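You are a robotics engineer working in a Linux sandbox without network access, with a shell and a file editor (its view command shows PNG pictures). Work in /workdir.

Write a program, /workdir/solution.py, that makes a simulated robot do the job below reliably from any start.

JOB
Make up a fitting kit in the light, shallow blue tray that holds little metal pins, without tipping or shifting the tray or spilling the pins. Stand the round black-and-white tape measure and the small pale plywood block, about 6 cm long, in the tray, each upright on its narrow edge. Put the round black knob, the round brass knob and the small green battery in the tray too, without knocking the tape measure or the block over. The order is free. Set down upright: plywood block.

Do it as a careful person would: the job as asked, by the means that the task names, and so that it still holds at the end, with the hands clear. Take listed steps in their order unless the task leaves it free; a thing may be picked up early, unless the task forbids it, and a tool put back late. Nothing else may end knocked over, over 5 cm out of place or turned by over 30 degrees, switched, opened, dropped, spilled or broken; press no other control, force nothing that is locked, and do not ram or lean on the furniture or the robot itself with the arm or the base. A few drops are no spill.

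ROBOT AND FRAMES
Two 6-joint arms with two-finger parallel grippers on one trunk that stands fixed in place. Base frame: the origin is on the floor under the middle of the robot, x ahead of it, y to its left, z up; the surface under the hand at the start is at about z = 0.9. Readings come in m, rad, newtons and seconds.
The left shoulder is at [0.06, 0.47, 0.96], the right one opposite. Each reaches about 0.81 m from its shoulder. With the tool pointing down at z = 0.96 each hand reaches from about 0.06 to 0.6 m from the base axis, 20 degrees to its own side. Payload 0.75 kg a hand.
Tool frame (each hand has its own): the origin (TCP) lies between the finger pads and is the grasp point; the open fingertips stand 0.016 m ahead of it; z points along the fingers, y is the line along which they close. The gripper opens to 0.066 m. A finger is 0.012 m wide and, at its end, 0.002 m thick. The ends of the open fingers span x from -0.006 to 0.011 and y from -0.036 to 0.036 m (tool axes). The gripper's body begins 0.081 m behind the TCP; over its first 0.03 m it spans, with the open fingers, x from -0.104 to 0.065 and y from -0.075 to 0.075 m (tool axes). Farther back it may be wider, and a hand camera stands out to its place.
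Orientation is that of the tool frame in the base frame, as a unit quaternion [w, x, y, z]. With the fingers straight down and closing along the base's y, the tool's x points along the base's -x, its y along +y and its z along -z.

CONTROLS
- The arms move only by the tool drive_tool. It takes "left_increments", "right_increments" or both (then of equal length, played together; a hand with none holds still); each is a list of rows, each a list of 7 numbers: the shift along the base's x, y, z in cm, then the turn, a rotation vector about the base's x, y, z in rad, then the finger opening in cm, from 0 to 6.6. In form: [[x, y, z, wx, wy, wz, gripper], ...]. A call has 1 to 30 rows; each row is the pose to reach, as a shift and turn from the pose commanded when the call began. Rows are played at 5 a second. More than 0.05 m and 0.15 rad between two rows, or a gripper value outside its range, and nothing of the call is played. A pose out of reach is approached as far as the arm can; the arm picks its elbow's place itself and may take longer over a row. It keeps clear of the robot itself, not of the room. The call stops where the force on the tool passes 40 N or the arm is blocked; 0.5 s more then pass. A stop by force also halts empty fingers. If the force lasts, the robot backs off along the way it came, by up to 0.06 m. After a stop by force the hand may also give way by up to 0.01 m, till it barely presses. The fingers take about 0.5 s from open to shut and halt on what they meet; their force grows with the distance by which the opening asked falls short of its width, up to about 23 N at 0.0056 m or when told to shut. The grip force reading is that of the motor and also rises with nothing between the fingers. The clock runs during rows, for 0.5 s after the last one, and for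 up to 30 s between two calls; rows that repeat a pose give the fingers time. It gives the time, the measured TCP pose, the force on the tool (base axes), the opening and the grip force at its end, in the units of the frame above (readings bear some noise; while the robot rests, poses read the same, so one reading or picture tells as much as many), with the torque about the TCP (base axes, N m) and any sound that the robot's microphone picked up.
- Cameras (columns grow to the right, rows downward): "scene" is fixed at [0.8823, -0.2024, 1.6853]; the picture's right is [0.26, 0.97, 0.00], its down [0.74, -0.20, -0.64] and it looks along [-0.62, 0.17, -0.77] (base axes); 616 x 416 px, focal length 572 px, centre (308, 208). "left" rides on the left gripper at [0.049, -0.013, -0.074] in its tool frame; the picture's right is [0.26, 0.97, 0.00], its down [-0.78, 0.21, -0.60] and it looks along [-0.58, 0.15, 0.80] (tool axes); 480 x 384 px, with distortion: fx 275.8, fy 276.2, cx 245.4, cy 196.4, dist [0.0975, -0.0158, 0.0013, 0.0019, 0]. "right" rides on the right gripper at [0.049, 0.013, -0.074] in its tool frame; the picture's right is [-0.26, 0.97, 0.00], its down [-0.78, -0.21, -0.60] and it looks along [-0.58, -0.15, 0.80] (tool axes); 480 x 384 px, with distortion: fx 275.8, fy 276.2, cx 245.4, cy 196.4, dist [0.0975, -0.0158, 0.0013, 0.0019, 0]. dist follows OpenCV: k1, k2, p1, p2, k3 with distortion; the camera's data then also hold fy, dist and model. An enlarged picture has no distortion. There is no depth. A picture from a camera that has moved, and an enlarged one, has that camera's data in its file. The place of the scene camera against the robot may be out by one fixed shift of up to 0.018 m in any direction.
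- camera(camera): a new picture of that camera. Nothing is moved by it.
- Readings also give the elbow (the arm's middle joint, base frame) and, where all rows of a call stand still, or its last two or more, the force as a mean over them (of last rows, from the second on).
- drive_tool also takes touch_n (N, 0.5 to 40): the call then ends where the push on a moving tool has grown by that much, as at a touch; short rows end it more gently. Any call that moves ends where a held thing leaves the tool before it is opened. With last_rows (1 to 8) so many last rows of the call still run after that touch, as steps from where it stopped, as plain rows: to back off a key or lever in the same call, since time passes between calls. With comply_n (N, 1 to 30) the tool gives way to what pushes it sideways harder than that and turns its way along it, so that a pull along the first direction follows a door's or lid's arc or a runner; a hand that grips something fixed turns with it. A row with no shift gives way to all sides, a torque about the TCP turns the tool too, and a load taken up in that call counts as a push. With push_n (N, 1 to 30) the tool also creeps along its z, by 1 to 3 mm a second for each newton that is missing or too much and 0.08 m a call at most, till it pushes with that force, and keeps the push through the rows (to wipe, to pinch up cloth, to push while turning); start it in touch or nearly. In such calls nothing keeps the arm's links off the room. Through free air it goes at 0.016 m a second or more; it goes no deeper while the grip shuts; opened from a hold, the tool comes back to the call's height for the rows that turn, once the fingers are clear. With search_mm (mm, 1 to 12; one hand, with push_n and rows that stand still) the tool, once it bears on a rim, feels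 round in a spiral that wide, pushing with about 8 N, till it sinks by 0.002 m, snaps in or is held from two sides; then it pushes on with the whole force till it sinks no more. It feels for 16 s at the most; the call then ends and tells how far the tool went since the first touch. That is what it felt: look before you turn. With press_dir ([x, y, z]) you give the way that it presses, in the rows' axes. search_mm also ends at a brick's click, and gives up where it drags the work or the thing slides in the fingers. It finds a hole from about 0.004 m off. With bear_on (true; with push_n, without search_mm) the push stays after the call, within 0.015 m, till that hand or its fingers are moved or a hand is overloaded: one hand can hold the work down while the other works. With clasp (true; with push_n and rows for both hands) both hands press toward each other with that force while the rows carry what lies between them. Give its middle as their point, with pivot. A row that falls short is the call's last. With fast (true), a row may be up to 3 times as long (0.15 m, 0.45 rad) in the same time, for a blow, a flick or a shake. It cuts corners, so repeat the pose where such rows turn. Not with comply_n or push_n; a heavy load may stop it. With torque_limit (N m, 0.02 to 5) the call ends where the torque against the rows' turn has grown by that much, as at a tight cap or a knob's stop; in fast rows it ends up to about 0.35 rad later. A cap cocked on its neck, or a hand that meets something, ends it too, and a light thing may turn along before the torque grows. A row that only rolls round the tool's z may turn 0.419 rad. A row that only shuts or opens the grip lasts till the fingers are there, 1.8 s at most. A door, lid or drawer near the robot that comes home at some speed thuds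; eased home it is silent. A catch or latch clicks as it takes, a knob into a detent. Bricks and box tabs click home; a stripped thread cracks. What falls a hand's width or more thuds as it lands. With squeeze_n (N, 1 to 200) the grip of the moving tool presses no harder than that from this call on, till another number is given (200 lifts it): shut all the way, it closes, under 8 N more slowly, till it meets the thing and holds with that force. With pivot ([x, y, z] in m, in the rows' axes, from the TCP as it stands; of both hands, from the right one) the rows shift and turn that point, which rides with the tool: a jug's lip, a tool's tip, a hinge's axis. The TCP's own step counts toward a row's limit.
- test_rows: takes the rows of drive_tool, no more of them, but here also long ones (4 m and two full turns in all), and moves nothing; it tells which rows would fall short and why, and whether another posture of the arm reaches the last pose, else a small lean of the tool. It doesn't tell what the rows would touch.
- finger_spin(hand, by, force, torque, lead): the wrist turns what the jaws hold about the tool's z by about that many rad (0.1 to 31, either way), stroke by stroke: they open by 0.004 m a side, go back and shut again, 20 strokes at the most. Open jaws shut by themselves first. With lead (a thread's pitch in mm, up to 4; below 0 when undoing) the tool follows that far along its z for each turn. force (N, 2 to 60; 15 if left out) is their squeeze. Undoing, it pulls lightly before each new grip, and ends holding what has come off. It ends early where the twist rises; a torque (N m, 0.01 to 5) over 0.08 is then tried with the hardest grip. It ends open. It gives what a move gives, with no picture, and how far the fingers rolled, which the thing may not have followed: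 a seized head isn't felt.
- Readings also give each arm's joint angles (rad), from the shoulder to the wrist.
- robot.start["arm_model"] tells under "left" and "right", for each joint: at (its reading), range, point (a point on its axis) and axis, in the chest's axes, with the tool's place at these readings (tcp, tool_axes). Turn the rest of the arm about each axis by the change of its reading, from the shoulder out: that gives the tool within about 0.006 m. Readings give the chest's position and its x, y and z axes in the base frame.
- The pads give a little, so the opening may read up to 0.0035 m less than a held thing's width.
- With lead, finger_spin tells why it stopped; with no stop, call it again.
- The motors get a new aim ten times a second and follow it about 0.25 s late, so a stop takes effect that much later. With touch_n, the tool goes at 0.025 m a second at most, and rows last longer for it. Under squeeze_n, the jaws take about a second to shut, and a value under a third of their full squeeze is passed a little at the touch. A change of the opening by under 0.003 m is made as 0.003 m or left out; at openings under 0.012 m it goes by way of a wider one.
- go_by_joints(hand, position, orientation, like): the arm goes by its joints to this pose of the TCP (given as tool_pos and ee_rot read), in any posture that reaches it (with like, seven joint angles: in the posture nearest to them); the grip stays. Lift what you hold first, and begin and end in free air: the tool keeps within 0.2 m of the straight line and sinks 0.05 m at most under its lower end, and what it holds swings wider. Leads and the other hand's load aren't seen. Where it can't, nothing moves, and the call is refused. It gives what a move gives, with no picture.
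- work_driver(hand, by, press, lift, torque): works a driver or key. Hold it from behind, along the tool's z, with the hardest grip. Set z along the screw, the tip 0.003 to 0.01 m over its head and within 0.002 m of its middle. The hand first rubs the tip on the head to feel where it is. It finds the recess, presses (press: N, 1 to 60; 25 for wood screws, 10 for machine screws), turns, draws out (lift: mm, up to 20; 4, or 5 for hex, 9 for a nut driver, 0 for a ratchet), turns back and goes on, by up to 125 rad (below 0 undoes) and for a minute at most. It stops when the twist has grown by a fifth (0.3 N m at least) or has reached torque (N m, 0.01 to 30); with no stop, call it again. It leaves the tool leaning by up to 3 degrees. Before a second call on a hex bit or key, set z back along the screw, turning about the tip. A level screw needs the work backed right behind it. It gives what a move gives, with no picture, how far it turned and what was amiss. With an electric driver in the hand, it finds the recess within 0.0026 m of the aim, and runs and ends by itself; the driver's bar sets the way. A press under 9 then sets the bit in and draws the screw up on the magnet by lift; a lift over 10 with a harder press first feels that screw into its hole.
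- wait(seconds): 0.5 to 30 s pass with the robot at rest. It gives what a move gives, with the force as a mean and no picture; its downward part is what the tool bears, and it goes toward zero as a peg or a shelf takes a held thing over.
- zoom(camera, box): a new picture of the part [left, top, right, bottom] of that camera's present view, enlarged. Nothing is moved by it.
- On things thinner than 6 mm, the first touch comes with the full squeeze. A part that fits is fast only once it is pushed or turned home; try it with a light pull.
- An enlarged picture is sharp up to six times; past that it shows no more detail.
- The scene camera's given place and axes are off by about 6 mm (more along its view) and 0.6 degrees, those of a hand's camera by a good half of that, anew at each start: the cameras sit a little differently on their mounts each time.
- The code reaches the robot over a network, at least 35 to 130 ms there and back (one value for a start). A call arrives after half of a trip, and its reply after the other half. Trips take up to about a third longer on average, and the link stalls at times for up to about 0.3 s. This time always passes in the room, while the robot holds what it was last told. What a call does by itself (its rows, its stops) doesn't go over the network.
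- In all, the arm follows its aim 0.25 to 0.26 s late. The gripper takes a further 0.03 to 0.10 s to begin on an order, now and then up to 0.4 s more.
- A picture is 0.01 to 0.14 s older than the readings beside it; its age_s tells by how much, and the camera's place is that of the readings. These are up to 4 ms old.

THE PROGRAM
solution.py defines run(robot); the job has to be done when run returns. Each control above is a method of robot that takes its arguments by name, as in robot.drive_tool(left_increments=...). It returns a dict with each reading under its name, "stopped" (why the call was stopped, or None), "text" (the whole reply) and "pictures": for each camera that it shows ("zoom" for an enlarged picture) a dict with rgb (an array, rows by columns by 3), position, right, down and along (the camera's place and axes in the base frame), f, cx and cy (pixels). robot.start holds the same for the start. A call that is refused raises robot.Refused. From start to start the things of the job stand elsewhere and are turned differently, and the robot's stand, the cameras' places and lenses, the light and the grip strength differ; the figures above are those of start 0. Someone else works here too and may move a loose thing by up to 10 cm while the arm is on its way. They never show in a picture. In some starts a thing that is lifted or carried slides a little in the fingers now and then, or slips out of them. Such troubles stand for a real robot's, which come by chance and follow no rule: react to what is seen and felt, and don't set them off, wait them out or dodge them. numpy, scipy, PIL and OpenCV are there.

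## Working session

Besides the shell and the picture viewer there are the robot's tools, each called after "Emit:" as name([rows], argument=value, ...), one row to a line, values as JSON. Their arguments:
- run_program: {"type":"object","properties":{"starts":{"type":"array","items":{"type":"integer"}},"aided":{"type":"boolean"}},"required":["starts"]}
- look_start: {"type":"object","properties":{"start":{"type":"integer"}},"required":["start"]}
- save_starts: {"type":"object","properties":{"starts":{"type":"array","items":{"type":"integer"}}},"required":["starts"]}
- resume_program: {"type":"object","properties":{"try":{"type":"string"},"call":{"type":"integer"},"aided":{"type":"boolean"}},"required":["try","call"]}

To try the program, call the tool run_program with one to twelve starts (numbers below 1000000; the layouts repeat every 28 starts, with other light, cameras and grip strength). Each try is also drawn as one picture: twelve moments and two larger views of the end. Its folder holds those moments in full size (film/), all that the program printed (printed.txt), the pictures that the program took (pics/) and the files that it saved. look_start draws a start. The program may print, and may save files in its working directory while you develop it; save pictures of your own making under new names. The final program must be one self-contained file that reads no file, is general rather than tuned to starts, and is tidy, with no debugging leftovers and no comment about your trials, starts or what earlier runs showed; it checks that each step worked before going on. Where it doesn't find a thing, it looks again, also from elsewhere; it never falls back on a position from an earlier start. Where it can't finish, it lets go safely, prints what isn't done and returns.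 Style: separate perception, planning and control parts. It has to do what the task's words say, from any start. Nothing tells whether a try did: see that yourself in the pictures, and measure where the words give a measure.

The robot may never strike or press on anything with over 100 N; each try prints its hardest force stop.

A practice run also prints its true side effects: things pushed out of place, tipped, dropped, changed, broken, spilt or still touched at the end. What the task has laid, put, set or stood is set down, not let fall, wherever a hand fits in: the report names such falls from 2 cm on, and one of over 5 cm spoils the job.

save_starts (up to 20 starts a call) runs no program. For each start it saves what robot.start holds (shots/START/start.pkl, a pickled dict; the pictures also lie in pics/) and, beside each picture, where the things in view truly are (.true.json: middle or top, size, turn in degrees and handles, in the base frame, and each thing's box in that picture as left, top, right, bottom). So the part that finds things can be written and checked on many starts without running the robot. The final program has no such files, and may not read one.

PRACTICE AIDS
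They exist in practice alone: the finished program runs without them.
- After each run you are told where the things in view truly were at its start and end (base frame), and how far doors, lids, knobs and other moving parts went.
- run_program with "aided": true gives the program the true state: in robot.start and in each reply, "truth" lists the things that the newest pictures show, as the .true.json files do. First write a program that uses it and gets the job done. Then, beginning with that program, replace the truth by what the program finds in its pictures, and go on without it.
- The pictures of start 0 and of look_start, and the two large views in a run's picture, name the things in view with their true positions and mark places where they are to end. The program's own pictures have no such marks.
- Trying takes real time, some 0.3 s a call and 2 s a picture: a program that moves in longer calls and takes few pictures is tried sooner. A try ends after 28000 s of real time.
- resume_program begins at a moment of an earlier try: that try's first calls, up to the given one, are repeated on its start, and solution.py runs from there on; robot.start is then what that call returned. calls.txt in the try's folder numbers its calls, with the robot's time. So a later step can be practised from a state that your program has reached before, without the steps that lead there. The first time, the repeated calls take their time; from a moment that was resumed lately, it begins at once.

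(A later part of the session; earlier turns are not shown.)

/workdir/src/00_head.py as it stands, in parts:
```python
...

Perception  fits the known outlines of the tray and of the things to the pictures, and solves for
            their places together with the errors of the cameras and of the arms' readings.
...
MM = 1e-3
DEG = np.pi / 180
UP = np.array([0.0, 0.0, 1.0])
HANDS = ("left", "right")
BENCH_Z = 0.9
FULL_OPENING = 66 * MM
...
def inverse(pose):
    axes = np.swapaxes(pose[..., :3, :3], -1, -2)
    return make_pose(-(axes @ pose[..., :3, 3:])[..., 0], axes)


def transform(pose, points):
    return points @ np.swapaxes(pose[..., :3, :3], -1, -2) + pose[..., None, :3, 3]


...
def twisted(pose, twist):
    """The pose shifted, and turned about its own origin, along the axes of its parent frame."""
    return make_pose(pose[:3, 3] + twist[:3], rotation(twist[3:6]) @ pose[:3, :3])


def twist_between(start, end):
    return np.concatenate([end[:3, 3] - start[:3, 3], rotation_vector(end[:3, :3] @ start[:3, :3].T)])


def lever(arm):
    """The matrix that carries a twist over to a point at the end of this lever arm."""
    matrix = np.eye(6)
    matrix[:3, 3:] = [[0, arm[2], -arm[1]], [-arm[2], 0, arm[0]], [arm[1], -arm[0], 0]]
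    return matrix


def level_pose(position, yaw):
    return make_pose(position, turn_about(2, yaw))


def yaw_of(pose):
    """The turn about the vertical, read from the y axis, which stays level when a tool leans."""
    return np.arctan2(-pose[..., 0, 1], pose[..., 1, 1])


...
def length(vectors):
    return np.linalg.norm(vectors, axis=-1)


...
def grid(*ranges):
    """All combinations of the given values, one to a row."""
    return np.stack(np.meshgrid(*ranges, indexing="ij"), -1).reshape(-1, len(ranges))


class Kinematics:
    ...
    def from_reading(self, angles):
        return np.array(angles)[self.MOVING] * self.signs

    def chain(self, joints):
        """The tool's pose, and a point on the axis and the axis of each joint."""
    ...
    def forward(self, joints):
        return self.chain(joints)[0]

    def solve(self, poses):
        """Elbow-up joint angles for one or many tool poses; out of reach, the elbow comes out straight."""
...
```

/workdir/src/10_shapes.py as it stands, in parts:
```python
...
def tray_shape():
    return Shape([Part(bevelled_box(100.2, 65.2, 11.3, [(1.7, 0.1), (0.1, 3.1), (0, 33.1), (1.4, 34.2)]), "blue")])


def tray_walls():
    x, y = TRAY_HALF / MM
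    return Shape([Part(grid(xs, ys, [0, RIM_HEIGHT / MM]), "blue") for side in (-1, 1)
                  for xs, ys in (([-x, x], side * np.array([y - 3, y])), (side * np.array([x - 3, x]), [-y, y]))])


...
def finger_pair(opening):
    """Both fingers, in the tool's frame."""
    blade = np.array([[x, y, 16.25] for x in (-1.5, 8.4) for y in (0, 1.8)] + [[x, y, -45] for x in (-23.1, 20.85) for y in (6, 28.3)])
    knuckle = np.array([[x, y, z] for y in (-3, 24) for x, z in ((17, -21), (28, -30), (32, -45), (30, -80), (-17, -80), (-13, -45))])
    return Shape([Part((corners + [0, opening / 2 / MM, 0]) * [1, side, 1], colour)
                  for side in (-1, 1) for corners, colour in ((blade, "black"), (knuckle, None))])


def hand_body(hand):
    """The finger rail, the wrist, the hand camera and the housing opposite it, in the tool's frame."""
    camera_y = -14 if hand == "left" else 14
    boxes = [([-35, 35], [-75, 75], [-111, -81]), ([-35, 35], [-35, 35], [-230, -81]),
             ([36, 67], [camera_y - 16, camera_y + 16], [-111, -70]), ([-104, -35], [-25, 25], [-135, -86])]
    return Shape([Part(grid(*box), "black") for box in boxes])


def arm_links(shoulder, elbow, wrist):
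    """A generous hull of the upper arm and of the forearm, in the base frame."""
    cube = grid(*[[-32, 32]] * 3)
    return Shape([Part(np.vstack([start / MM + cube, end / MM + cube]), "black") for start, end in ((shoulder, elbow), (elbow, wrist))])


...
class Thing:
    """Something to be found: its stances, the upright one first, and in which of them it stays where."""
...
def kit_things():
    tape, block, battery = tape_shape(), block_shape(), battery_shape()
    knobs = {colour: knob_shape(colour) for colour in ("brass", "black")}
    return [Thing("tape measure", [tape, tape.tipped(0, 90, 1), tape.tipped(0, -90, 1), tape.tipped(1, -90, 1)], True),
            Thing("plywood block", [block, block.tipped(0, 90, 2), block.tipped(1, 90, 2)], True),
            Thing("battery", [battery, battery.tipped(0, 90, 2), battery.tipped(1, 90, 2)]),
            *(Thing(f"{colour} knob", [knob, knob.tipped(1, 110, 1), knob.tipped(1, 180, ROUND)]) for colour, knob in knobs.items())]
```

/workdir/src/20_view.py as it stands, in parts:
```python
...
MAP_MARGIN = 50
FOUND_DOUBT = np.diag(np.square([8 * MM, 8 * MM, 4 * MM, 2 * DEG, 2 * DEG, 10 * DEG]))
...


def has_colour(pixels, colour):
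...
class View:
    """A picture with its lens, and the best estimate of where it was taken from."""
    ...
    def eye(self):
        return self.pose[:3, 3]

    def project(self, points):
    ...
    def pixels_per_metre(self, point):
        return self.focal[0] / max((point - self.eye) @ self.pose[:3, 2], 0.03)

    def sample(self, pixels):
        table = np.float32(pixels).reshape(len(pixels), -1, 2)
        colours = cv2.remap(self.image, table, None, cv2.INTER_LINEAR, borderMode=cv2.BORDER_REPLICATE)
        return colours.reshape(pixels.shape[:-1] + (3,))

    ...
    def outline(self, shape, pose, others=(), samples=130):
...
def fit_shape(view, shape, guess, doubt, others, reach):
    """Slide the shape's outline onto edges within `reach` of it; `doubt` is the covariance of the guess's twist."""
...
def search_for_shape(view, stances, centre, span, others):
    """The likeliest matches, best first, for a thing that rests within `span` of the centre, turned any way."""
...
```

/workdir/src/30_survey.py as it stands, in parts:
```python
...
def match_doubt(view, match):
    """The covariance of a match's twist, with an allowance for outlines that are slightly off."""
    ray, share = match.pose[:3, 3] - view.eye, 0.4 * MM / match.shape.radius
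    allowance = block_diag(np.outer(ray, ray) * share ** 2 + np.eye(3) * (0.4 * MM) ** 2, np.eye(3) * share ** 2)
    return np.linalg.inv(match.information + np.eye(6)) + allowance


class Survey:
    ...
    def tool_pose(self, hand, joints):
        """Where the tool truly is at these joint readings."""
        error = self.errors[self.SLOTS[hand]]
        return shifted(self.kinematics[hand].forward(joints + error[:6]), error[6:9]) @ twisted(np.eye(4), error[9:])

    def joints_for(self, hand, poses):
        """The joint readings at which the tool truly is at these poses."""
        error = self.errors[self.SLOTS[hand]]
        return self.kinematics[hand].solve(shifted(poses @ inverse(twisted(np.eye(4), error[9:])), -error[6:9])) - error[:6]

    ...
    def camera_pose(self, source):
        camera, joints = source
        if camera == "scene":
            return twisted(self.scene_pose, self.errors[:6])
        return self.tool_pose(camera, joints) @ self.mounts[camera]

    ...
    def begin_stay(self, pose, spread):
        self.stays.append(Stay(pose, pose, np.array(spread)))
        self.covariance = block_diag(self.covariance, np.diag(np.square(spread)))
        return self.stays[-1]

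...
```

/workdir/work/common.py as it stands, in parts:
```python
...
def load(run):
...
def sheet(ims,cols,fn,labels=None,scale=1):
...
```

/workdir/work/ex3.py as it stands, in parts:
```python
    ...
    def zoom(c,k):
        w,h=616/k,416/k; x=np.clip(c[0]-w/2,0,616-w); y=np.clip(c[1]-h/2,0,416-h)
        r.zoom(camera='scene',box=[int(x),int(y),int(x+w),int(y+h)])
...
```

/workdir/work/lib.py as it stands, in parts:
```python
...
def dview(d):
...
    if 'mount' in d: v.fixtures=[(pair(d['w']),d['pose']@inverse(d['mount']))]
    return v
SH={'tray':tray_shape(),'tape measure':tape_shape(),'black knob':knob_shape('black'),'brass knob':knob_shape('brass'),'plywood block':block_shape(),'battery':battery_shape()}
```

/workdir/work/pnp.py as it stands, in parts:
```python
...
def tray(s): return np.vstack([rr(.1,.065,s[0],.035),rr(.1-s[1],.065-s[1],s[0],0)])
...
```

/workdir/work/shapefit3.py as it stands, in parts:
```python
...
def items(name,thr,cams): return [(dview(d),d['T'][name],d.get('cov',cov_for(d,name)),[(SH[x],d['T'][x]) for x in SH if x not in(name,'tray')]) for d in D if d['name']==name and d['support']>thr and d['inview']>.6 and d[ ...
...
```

```bash
cd /workdir/src; cat > 40_lookout.py <<'E'


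# ======================================================================================
# Perception, part 3: taking pictures and keeping track of the tray, its pins and the things.
# ======================================================================================

WORK_AREA = grid([0.34, 0.6], [0.0, 0.26, -0.26, 0.52, -0.52], [BENCH_Z])  # centres of squares that cover the arms' reach
WORK_SPAN = 0.13
GOOD_MATCH = 0.72
LEVEL_SPREAD = [0.05, 0.05, 0.3 * MM, 0.2 * DEG, 0.2 * DEG, 0.5]
LOOSE_SPREAD = [0.05, 0.05, 4 * MM, 6 * DEG, 6 * DEG, 0.5]
NUDGE_SPREAD = [1.5 * MM, 1.5 * MM, 0.3 * MM, 0.2 * DEG, 0.2 * DEG, 0.8 * DEG]
SET_DOWN_SPREAD = [3 * MM, 3 * MM, 1.5 * MM, 4 * DEG, 4 * DEG, 4 * DEG]
SLIDE_SPREAD = [4 * MM, 0.5 * MM, 4 * MM, 1 * DEG, 7 * DEG, 1.5 * DEG]  # in the tool's axes
LEAST_DOUBT = np.diag(np.square([0.7 * MM] * 3 + [0.7 * DEG] * 3))
PAD = np.array([2.5, 0, 6]) * MM  # the middle of the finger pads in the tool's frame
TRAY_WALLS = tray_walls()
HAND_BODIES = {hand: hand_body(hand) for hand in HANDS}


def bench_colour_of(picture):
    pixels = picture["rgb"][::2, ::2].reshape(-1, 3).astype(float)
    warm = pixels[(pixels[:, 0] > pixels[:, 2]) & (pixels[:, 2] > 0.65 * pixels[:, 0])]
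    pixels = warm if len(warm) > 1000 else pixels
    ranked = pixels[np.argsort(pixels.sum(1))]
    return np.median(ranked[int(0.6 * len(ranked)):int(0.9 * len(ranked))], axis=0)


def best_fit(view, shape, guess, doubt, others):
    """Fit from the guess and, unless that is plainly right, also from either side of it."""
    units = np.repeat([1, shape.radius], 3)
    variances, directions = np.linalg.eigh(doubt * np.outer(units, units))
    spreads = np.sqrt(np.maximum(variances, 0))
    starts = [np.zeros(6)] + [side * spreads[k] * directions[:, k] / units
                              for k in (5, 4, 3) for side in (1.3, -1.3) if spreads[k] > 2.5 * MM]
    best = None
    for twist in starts:
        match = fit_shape(view, shape, twisted(guess, twist), doubt, others, np.clip(2 * spreads[-1], 3 * MM, 0.3 * shape.radius))
        if spreads[-1] > 2.5 * MM:
            match = fit_shape(view, shape, match.pose, doubt, others, 0.07 * shape.radius)
        if best is None or match.quality > best.quality + 0.01:
            best = match
        if best.support > 0.96:
            break
    return best


def tray_margin(tray_pose, points):
    """How far the points are inside the tray's walls, seen from above."""
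    local = (points - tray_pose[:3, 3]) @ tray_pose[:3, :2]
    return np.minimum(TRAY_HALF[0] - np.abs(local[..., 0]), TRAY_HALF[1] - np.abs(local[..., 1])) - WALL


class FloorMap:
    """What lies on a level patch of ground, cell by cell, as far as pictures have shown it."""

    def __init__(self, half_size, height, step):
        self.step, self.half_size = step, np.array(half_size)
        ranges = [np.arange(-half, half + step / 2, step) for half in half_size]
        self.cells = grid(*ranges, [height]).reshape(len(ranges[0]), -1, 3)
        self.seen, self.marked = np.zeros((2,) + self.cells.shape[:2])
        self.distances = np.zeros(self.cells.shape[:2])

    def update(self, view, pose, others, find_marks):
        """Add a picture, which counts more than those before it."""
        points = transform(pose, self.cells)
        shows = view.shows(points.reshape(-1, 3), others).reshape(self.seen.shape)
        shows = ndimage.binary_erosion(shows, iterations=2, border_value=1)
        marks = find_marks(view.sample(view.project(points)), shows)
        self.seen[shows] = 0.7 * self.seen[shows] + 1
        self.marked[shows] = 0.7 * self.marked[shows] + marks[shows]
        doubtful = ndimage.binary_opening(self.marked > 0.35 * self.seen) | ndimage.binary_erosion(self.seen == 0, iterations=8)
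        self.distances = ndimage.distance_transform_edt(np.pad(~doubtful, 1, constant_values=doubtful.any()))[1:-1, 1:-1] * self.step

    def room(self, pose, points):
        """How far the points are from anything that lies there, or might lie there unseen."""
        local = (points - pose[:3, 3]) @ pose[:3, :2]
        cells = np.clip(np.round((local + self.half_size) / self.step), 0, np.array(self.seen.shape) - 1).astype(int)
        return self.distances[cells[..., 0], cells[..., 1]]


def find_pins(colours, shows):
    """Pins are sharp-edged specks, paler or greyer than the smooth blue floor around them."""
    red = colours[..., 0][tuple(ndimage.distance_transform_edt(~shows, return_distances=False, return_indices=True))]
    floor = ndimage.grey_opening(ndimage.grey_closing(red, 3), 17)
    edges = ndimage.gaussian_gradient_magnitude(np.log(red + 0.08), 0.8) > 0.09
    return (red > 1.5 * floor + 0.1) | (ndimage.binary_closing(edges, iterations=3) & (red > floor))


def find_clutter(colours, shows):
    """Anything that is not the bench's colour, and the edges of boards that are."""
    edges = ndimage.gaussian_gradient_magnitude(np.log(colours.mean(-1) + 0.05), 0.8) > 0.055
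    return ndimage.binary_dilation(edges & shows) | ~has_colour(colours, "wood")


class Lookout:
    def __init__(self, robot, survey, arms):
        self.robot, self.survey, self.arms = robot, survey, arms
        self.tray, self.things = Thing("tray", [tray_shape()]), kit_things()
        self.pins = FloorMap(TRAY_HALF - 5 * MM, FLOOR_HEIGHT + 3 * MM, 1 * MM)
        self.bench_colours = {camera: bench_colour_of(robot.start["pictures"][camera]) for camera in ("scene", *HANDS)}
        self.finger_support = dict.fromkeys(HANDS, 0.5)
        self.overview = View(robot.start["pictures"]["scene"], self.bench_colours["scene"], survey.scene_pose)

    def resting(self, apart_from=None):
        return [thing for thing in self.things if thing.stay and thing is not apart_from]

    def in_tray(self, thing):
        return bool(thing.stay and tray_margin(self.tray.pose, thing.middle) > 4 * MM
                    and tray_margin(self.tray.pose, transform(thing.pose, thing.shape.corners)).min() > -WALL)

    def occluders(self, thing):
        walls = [(TRAY_WALLS, self.tray.pose)] if self.tray.stay and thing is not self.tray else []
        loads = [(arm.load.shape, arm.pose @ arm.load_pose) for arm in self.arms.values() if arm.load not in (None, thing)]
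        return walls + loads + [(other.shape, other.pose) for other in self.resting(thing)]

    def view_of(self, picture, camera):
        source = (camera, self.arms[camera].joints if camera in HANDS else None)
        fixtures = [(finger_pair(arm.width), arm.pose) for arm in self.arms.values()]
        for hand, arm in self.arms.items():
            if hand != camera:
                fixtures += [(HAND_BODIES[hand], arm.pose), (arm_links(*arm.kinematics.chain(arm.joints)[1][1:4]), np.eye(4))]
        return View(picture, self.bench_colours[camera], self.survey.camera_pose(source), source, fixtures)

    def hand_view(self, hand):
        """A new picture from the hand. Where the open fingers show well, they tell how the camera is mounted."""
        picture = self.robot.camera(camera=hand)["pictures"][hand]
        if self.arms[hand].width > FULL_OPENING - 2 * MM:
            view = View(picture, self.bench_colours[hand], self.survey.mounts[hand])
            doubt = np.diag(np.square([3 * MM] * 3 + [0.15 * DEG] * 3))
            match = best_fit(view, finger_pair(self.arms[hand].width), np.eye(4), doubt, ())
            if match.support > self.finger_support[hand] + 0.02:
                self.finger_support[hand], self.survey.mounts[hand] = match.support, inverse(match.pose) @ view.pose
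        return self.view_of(picture, hand)

    def scene_view(self, centre, span):
        """An enlarged scene picture of what is within `span` of the centre; None if that is out of its sight."""
        self.overview.pose = self.survey.camera_pose(("scene", None))
        pixels, size = self.overview.project(centre + grid([-span, span], [-span, span], [-0.01, 0.06])), self.overview.size
        low, high = np.maximum(pixels.min(0), 0), np.minimum(pixels.max(0), size)
        if (high - low < 10).any():
            return None
        extent = np.round(size * max(((high - low) / size).max(), 1 / 5.5))
        corner = np.clip(np.round((low + high - extent) / 2), 0, size - extent)
        reply = self.robot.zoom(camera="scene", box=[int(edge) for edge in (*corner, *(corner + extent))])
        return self.view_of(reply["pictures"]["zoom"], "scene")

    def close_up(self, shape, pose):
        return self.scene_view(pose[:3, 3], shape.radius + 0.01)

    def settle_on(self, thing, view, match, level):
        """Begin a new stay of the thing where the match has it."""
        inside = thing is not self.tray and self.tray.stay and tray_margin(self.tray.pose, match.pose[:3, 3]) > 0
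        if thing is self.tray and thing.stay and match.pose[:3, 0] @ thing.pose[:3, 0] < 0:
            match.pose = match.pose @ level_pose((0, 0, 0), np.pi)
        expected = level_pose([*match.pose[:2, 3], BENCH_Z + (FLOOR_HEIGHT if inside else 0)], yaw_of(match.pose))
        thing.shape = match.shape
        thing.stay = self.survey.begin_stay(expected, LEVEL_SPREAD if level or thing is self.tray else LOOSE_SPREAD)
        self.survey.add(view, thing.stay, match)

    def confirm(self, thing, view, may_have_moved=True):
        """Whether the thing shows about where it should be; None if too little of it could show."""
        others = self.occluders(thing)
        if view is None or view.pixels_per_metre(thing.middle) * thing.shape.radius < 20:
            return None
        view.pose = self.survey.camera_pose(view.source)
        if view.outline(thing.shape, thing.pose, others).share_in_view < 0.4:
            return None
        doubt = self.survey.doubt(view.source, thing.stay) + LEAST_DOUBT
        match = best_fit(view, thing.shape, thing.pose, 3 * doubt, others)
        if match.quality < GOOD_MATCH:
            return False
        misfit = twist_between(thing.pose, match.pose)
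        if misfit @ np.linalg.solve(doubt + match_doubt(view, match), misfit) < 30:
            self.survey.add(view, thing.stay, match)
        elif may_have_moved:
            self.settle_on(thing, view, match, level=False)
        return True

    def search(self, thing, places, span, level=False):
        """Look for the thing around the centre of each (view, centre); with `level`, only upright on the bench."""
        others, stances = self.occluders(thing), thing.stances[:1] if level else thing.stances
        finds = [(match, view) for view, centre in places if view for match in search_for_shape(view, stances, centre, span, others)]
        checked = []
        for match, view in sorted(finds, key=lambda find: -find[0].quality)[:4]:
            if match.quality < 0.4 or (checked and checked[0][0].quality > max(0.9, match.quality)):
                break
            if view.source[0] == "scene":
                view = self.close_up(match.shape, match.pose) or view
            checked.append((best_fit(view, match.shape, match.pose, FOUND_DOUBT if level else TUMBLED_DOUBT, others), view))
        match, view = max(checked, key=lambda find: find[0].quality, default=(None, None))
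        if match is None or match.quality < GOOD_MATCH or match.share_in_view < 0.45:
            return False
        self.settle_on(thing, view, match, level)
        return True

    def search_bench(self, things, level=False):
        """Look for these things all over the work area with the scene camera."""
        places = [(self.scene_view(centre, WORK_SPAN + 0.05), centre) for centre in WORK_AREA] if things else []
        return [thing for thing in things if not self.search(thing, places, WORK_SPAN, level)]

    def track(self, thing, hand_view=None):
        """Bring a thing's pose up to date. False if it is neither in its place nor near it, None if it is hidden."""
        scene_view = self.close_up(thing.shape, thing.pose)
        verdicts = [self.confirm(thing, scene_view)]
        verdicts.append(self.confirm(thing, hand_view, may_have_moved=not verdicts[0]))
        if thing is self.tray:
            for view, verdict in zip((scene_view, hand_view), verdicts):
                if verdict:
                    self.pins.update(view, thing.pose, self.occluders(None), find_pins)
        if True in verdicts or False not in verdicts:
            return True in verdicts or None
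        centre = np.append(thing.pose[:2, 3], BENCH_Z)
        return (self.search(thing, [(self.scene_view(centre, WORK_SPAN + thing.shape.radius), centre)], WORK_SPAN)
                or self.search(thing, [(hand_view, centre)], WORK_SPAN))

    def track_all(self, hand=None):
        """Track the tray and every resting thing; gives the verdict on each."""
        hand_view = self.hand_view(hand) if hand else None
        return {thing: self.track(thing, hand_view) for thing in (self.tray, *self.resting())}

    def track_load(self, arm):
        """See how the thing sits in the fingers now, since it may have slid or swung."""
        shape, pose = arm.load.shape, arm.pose @ arm.load_pose
        to_load = lever(pose[:3, 3] - transform(arm.pose, PAD[None])[0]) @ np.kron(np.eye(2), arm.pose[:3, :3])
        doubt = to_load @ np.diag(np.square(SLIDE_SPREAD)) @ to_load.T
        hand_view, others = self.hand_view(arm.hand), self.occluders(arm.load)
        for view in filter(None, (self.close_up(shape, pose), hand_view)):
            match = best_fit(view, shape, pose, doubt + LEAST_DOUBT, others)
            if match.support > GOOD_MATCH and match.share_in_view > 0.2:
                gain = doubt @ np.linalg.inv(doubt + match_doubt(view, match) + LEAST_DOUBT * (view is not hand_view))
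                pose, doubt = twisted(pose, gain @ twist_between(pose, match.pose)), doubt - gain @ doubt
        arm.load_pose = inverse(arm.pose) @ pose

    def expect(self, thing, shape, pose):
        """Note that the thing has been let go at this pose, and that the tray may have felt it."""
        thing.shape, thing.stay = shape, self.survey.begin_stay(pose, SET_DOWN_SPREAD)
        tray_pose = level_pose([*self.tray.pose[:2, 3], BENCH_Z], yaw_of(self.tray.pose))
        self.tray.stay = self.survey.begin_stay(tray_pose, NUDGE_SPREAD)

    def bench_map(self):
        """What lies on the bench, in the base frame."""
        bench = FloorMap(np.abs(WORK_AREA[:, :2]).max(0), BENCH_Z, 2.5 * MM)
        for centre in WORK_AREA[:3]:
            view = self.scene_view(centre + [0.05, 0, 0], WORK_SPAN + 0.05)
            if view:
                bench.update(view, np.eye(4), self.occluders(None), find_clutter)
        return bench
E
python - <<'E'
s=open('20_view.py').read()
s=s.replace("2 * DEG, 2 * DEG, 10 * DEG]))\n","2 * DEG, 2 * DEG, 10 * DEG]))\nTUMBLED_DOUBT = np.diag(np.square([6 * MM, 6 * MM, 5 * MM, 10 * DEG, 10 * DEG, 10 * DEG]))\n")
open('20_view.py','w').write(s)
E
cat > 60_arm.py <<'E'


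# ======================================================================================
# Control, part 1: one arm.
# Each soft joint sags under the arm's weight and trails its command by its friction, so the
# command has to lead it by that much, and to let up once it has arrived.
# ======================================================================================

class Setback(Exception):
    """A step did not work out."""


class Slipped(Setback):
    """The load has left the fingers."""


class Arm:
    GIVE = np.array([5, 7, 4.4, 25, 11, 40]) * 1e-3  # rad per N m
    SAG_SHARE = 0.27
    ROW_TIME = 0.2
    TURN_RADIUS = 0.22  # a turn takes as long as a shift along an arc of this radius

    def __init__(self, robot, survey, hand):
        self.robot, self.survey, self.hand = robot, survey, hand
        self.kinematics = survey.kinematics[hand]
        self.opening = FULL_OPENING
        self.load, self.load_pose, self.load_width = None, None, 0.0
        self.trim = np.zeros((2, 6))  # learnt extra lead of each joint, going down and going up
        self.aim = self.read(robot.start)

    @property
    def pose(self):
        return self.survey.tool_pose(self.hand, self.joints)

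    def read(self, reply):
        """Take in the readings; gives the commanded joint angles that the motors' torques speak of."""
        self.joints = self.kinematics.from_reading(reply[f"{self.hand}_joint angles"])
        self.width = reply[f"{self.hand}_width"]
        _, points, axes = self.kinematics.chain(self.joints)
        force = reply.get(f"{self.hand}_mean force", reply[f"{self.hand}_wrist_force"])
        torques = np.cross(axes, points[4] - points) @ force + axes @ reply[f"{self.hand}_wrist_torque"]
        return self.joints - self.GIVE * torques - self.sag(self.joints)

    def sag(self, joints):
        tool, points, axes = self.kinematics.chain(joints)
        masses = ((1.1, points[2], 2), (0.7, points[4], 3), (1.0, tool[:3] @ [-0.015, 0, -0.11, 1], 6))
        torques = sum((axes * np.cross(place - points, -9.81 * mass * UP)).sum(1) * (np.arange(6) < bearers)
                      for mass, place, bearers in masses)
        return self.SAG_SHARE * self.GIVE * torques

    def lead(self, joints, directions):
        """How far the command must be from the joints to keep them going in these directions (0 for at rest)."""
        reach = length((self.kinematics.chain(joints)[1][4] - self.kinematics.shoulder)[:2])
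        down = self.trim[0] - np.array([1.7, 12 + 28 * reach, 7.5, 2.7, 4, 2]) * 1e-3
        up = self.trim[1] + np.array([1.7, 7 + 15 * reach, 7.5, 2.7, 4, 2]) * 1e-3
        return np.select([directions < 0, directions > 0], [down, up], self.trim.mean(0)) - self.sag(joints)

    def drive(self, aims):
        """Play the joint aims as rows, with rows put in wherever a step would be too long."""
        poses, steps = [self.kinematics.forward(self.aim)], [self.aim]
        for aim in aims:
            twist = twist_between(poses[-1], self.kinematics.forward(aim))
            count = 1 + int(max(length(twist[:3]) / 0.045, length(twist[3:]) / 0.135))
            steps += list(np.linspace(steps[-1], aim, count + 1)[1:])
            poses += [self.kinematics.forward(step) for step in steps[-count:]]
        for first in range(0, len(steps) - 1, 30):
            rows = [[*map(float, twist_between(poses[first], pose) * [100, 100, 100, 1, 1, 1]), round(self.opening * 100, 3)]
                    for pose in poses[first + 1:first + 31]]
            reply = self.robot.drive_tool(**{f"{self.hand}_increments": rows})
            felt, sent = self.read(reply), steps[first + len(rows)]
            self.aim = felt if reply["stopped"] else sent + 0.1 * (felt - sent)
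            if self.load and self.width < self.load_width - 6 * MM:
                raise Slipped(f"the {self.load.name} slipped out of the fingers")
            if reply["stopped"]:
                raise Setback(f"the {self.hand} arm was stopped: {reply['stopped']}")

    def follow(self, poses, speed, learn=True):
        """Go through the true tool poses, easing in and out. Without `learn`, the end may be held up by a touch."""
        poses = np.array([self.pose, *poses])
        twists = np.array([twist_between(a, b) for a, b in zip(poses, poses[1:])])
        marks = np.append(0, np.cumsum(np.maximum(length(twists[:, :3]), self.TURN_RADIUS * length(twists[:, 3:])) + 1e-9))
        count = 2 + int(marks[-1] / (speed * self.ROW_TIME))
        paces = np.minimum(np.minimum(np.arange(count) + 0.6, np.arange(count, 0, -1) - 0.4), 2)
        waypoints = np.vstack([self.joints, self.survey.joints_for(self.hand, poses[1:])])
        path = np.array([np.interp(np.cumsum(paces) / paces.sum() * marks[-1], marks, angles) for angles in waypoints.T]).T
        aims, reached, directions = [], self.joints, np.zeros(6)
        for joints in path:
            moves = np.abs(joints - reached) > 7e-4
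            directions, reached = np.where(moves, np.sign(joints - reached), directions), np.where(moves, joints, reached)
            aims.append(joints + self.lead(joints, directions))
        taut = aims[0] - path[0] + self.joints
        self.drive([taut, *aims, aims[-1], aims[-1], path[-1] + self.lead(path[-1], np.zeros(6))])
        if learn:
            short = np.clip(path[-1] - self.joints, -0.006, 0.006)
            self.trim = np.clip(self.trim + 0.5 * short * [directions < 0, directions > 0], -0.012, 0.012)

    def go(self, goal, speed, learn=True):
        """Go straight to the goal; gives the shift that is still missing."""
        start = self.pose
        twist = twist_between(start, goal)
        self.follow([twisted(start, twist * share) for share in np.linspace(0, 1, 9)[1:]], speed, learn)
        return (goal - self.pose)[:3, 3]

    def settle(self, goal, tolerance=0.8 * MM):
        for _ in range(4):
            if length((goal - self.pose)[:3, 3] * [1, 1, 0.4]) < tolerance:
                return
            self.go(goal, 0.04)

    def set_opening(self, opening):
        self.opening = float(np.clip(opening, 0, FULL_OPENING))
        self.drive([self.aim] * 3)

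    def let_go(self, opening):
        self.load = None
        self.set_opening(opening)
E
cd ../work; python - <<'E'
s=open('lib.py').read()
s=s.replace("v=View(dict(d['pic'],rgb=cv2.imdecode(d['png'],1)),d['pose'],d['bc'])","v=View(dict(d['pic'],rgb=cv2.imdecode(d['png'],1)),d['bc'],d['pose'])")
open('lib.py','w').write(s)
E
cat > t3.py <<'E'
from lib import *
D=pickle.load(open('views2.pkl','rb')); ims=[]
for run in sorted({d['run'] for d in D}):
    S=[d for d in D if d['run']==run and d['name']=='tray' and d['support']>.95]
    S=[S[0]]+S[6::5][:6]; M=FloorMap(TRAY_HALF-5*MM,FLOOR_HEIGHT+3*MM,MM); row=[]
    for d in S:
        v=dview(d); P=d['T']['tray']
        def f(c,s):
            m=find_pins(c,s); im=np.clip(c*[190,178,165],0,255).astype(np.uint8); im[~s]//=3; im=cv2.resize(im,None,fx=1.5,fy=1.5); e=cv2.resize(np.uint8(m&s),None,fx=1.5,fy=1.5,interpolation=0); im[cv2.dilate(e,None)>e]=(255,0,0); row.append(np.rot90(im)); return m
        M.update(v,P,[(TRAY_WALLS,P)]+[(SH[k],d['T'][k]) for k in SH if k!='tray'],f)
    ims+=(row+[row[0]*0]*6)[:5]+[np.rot90(cv2.resize(np.uint8(np.clip(M.distances/MM*10+60*(M.distances>0),0,255)),None,fx=1.5,fy=1.5))]
sheet(ims,6,'a.png')
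E
python t3.py
```

```text
(no output)
```

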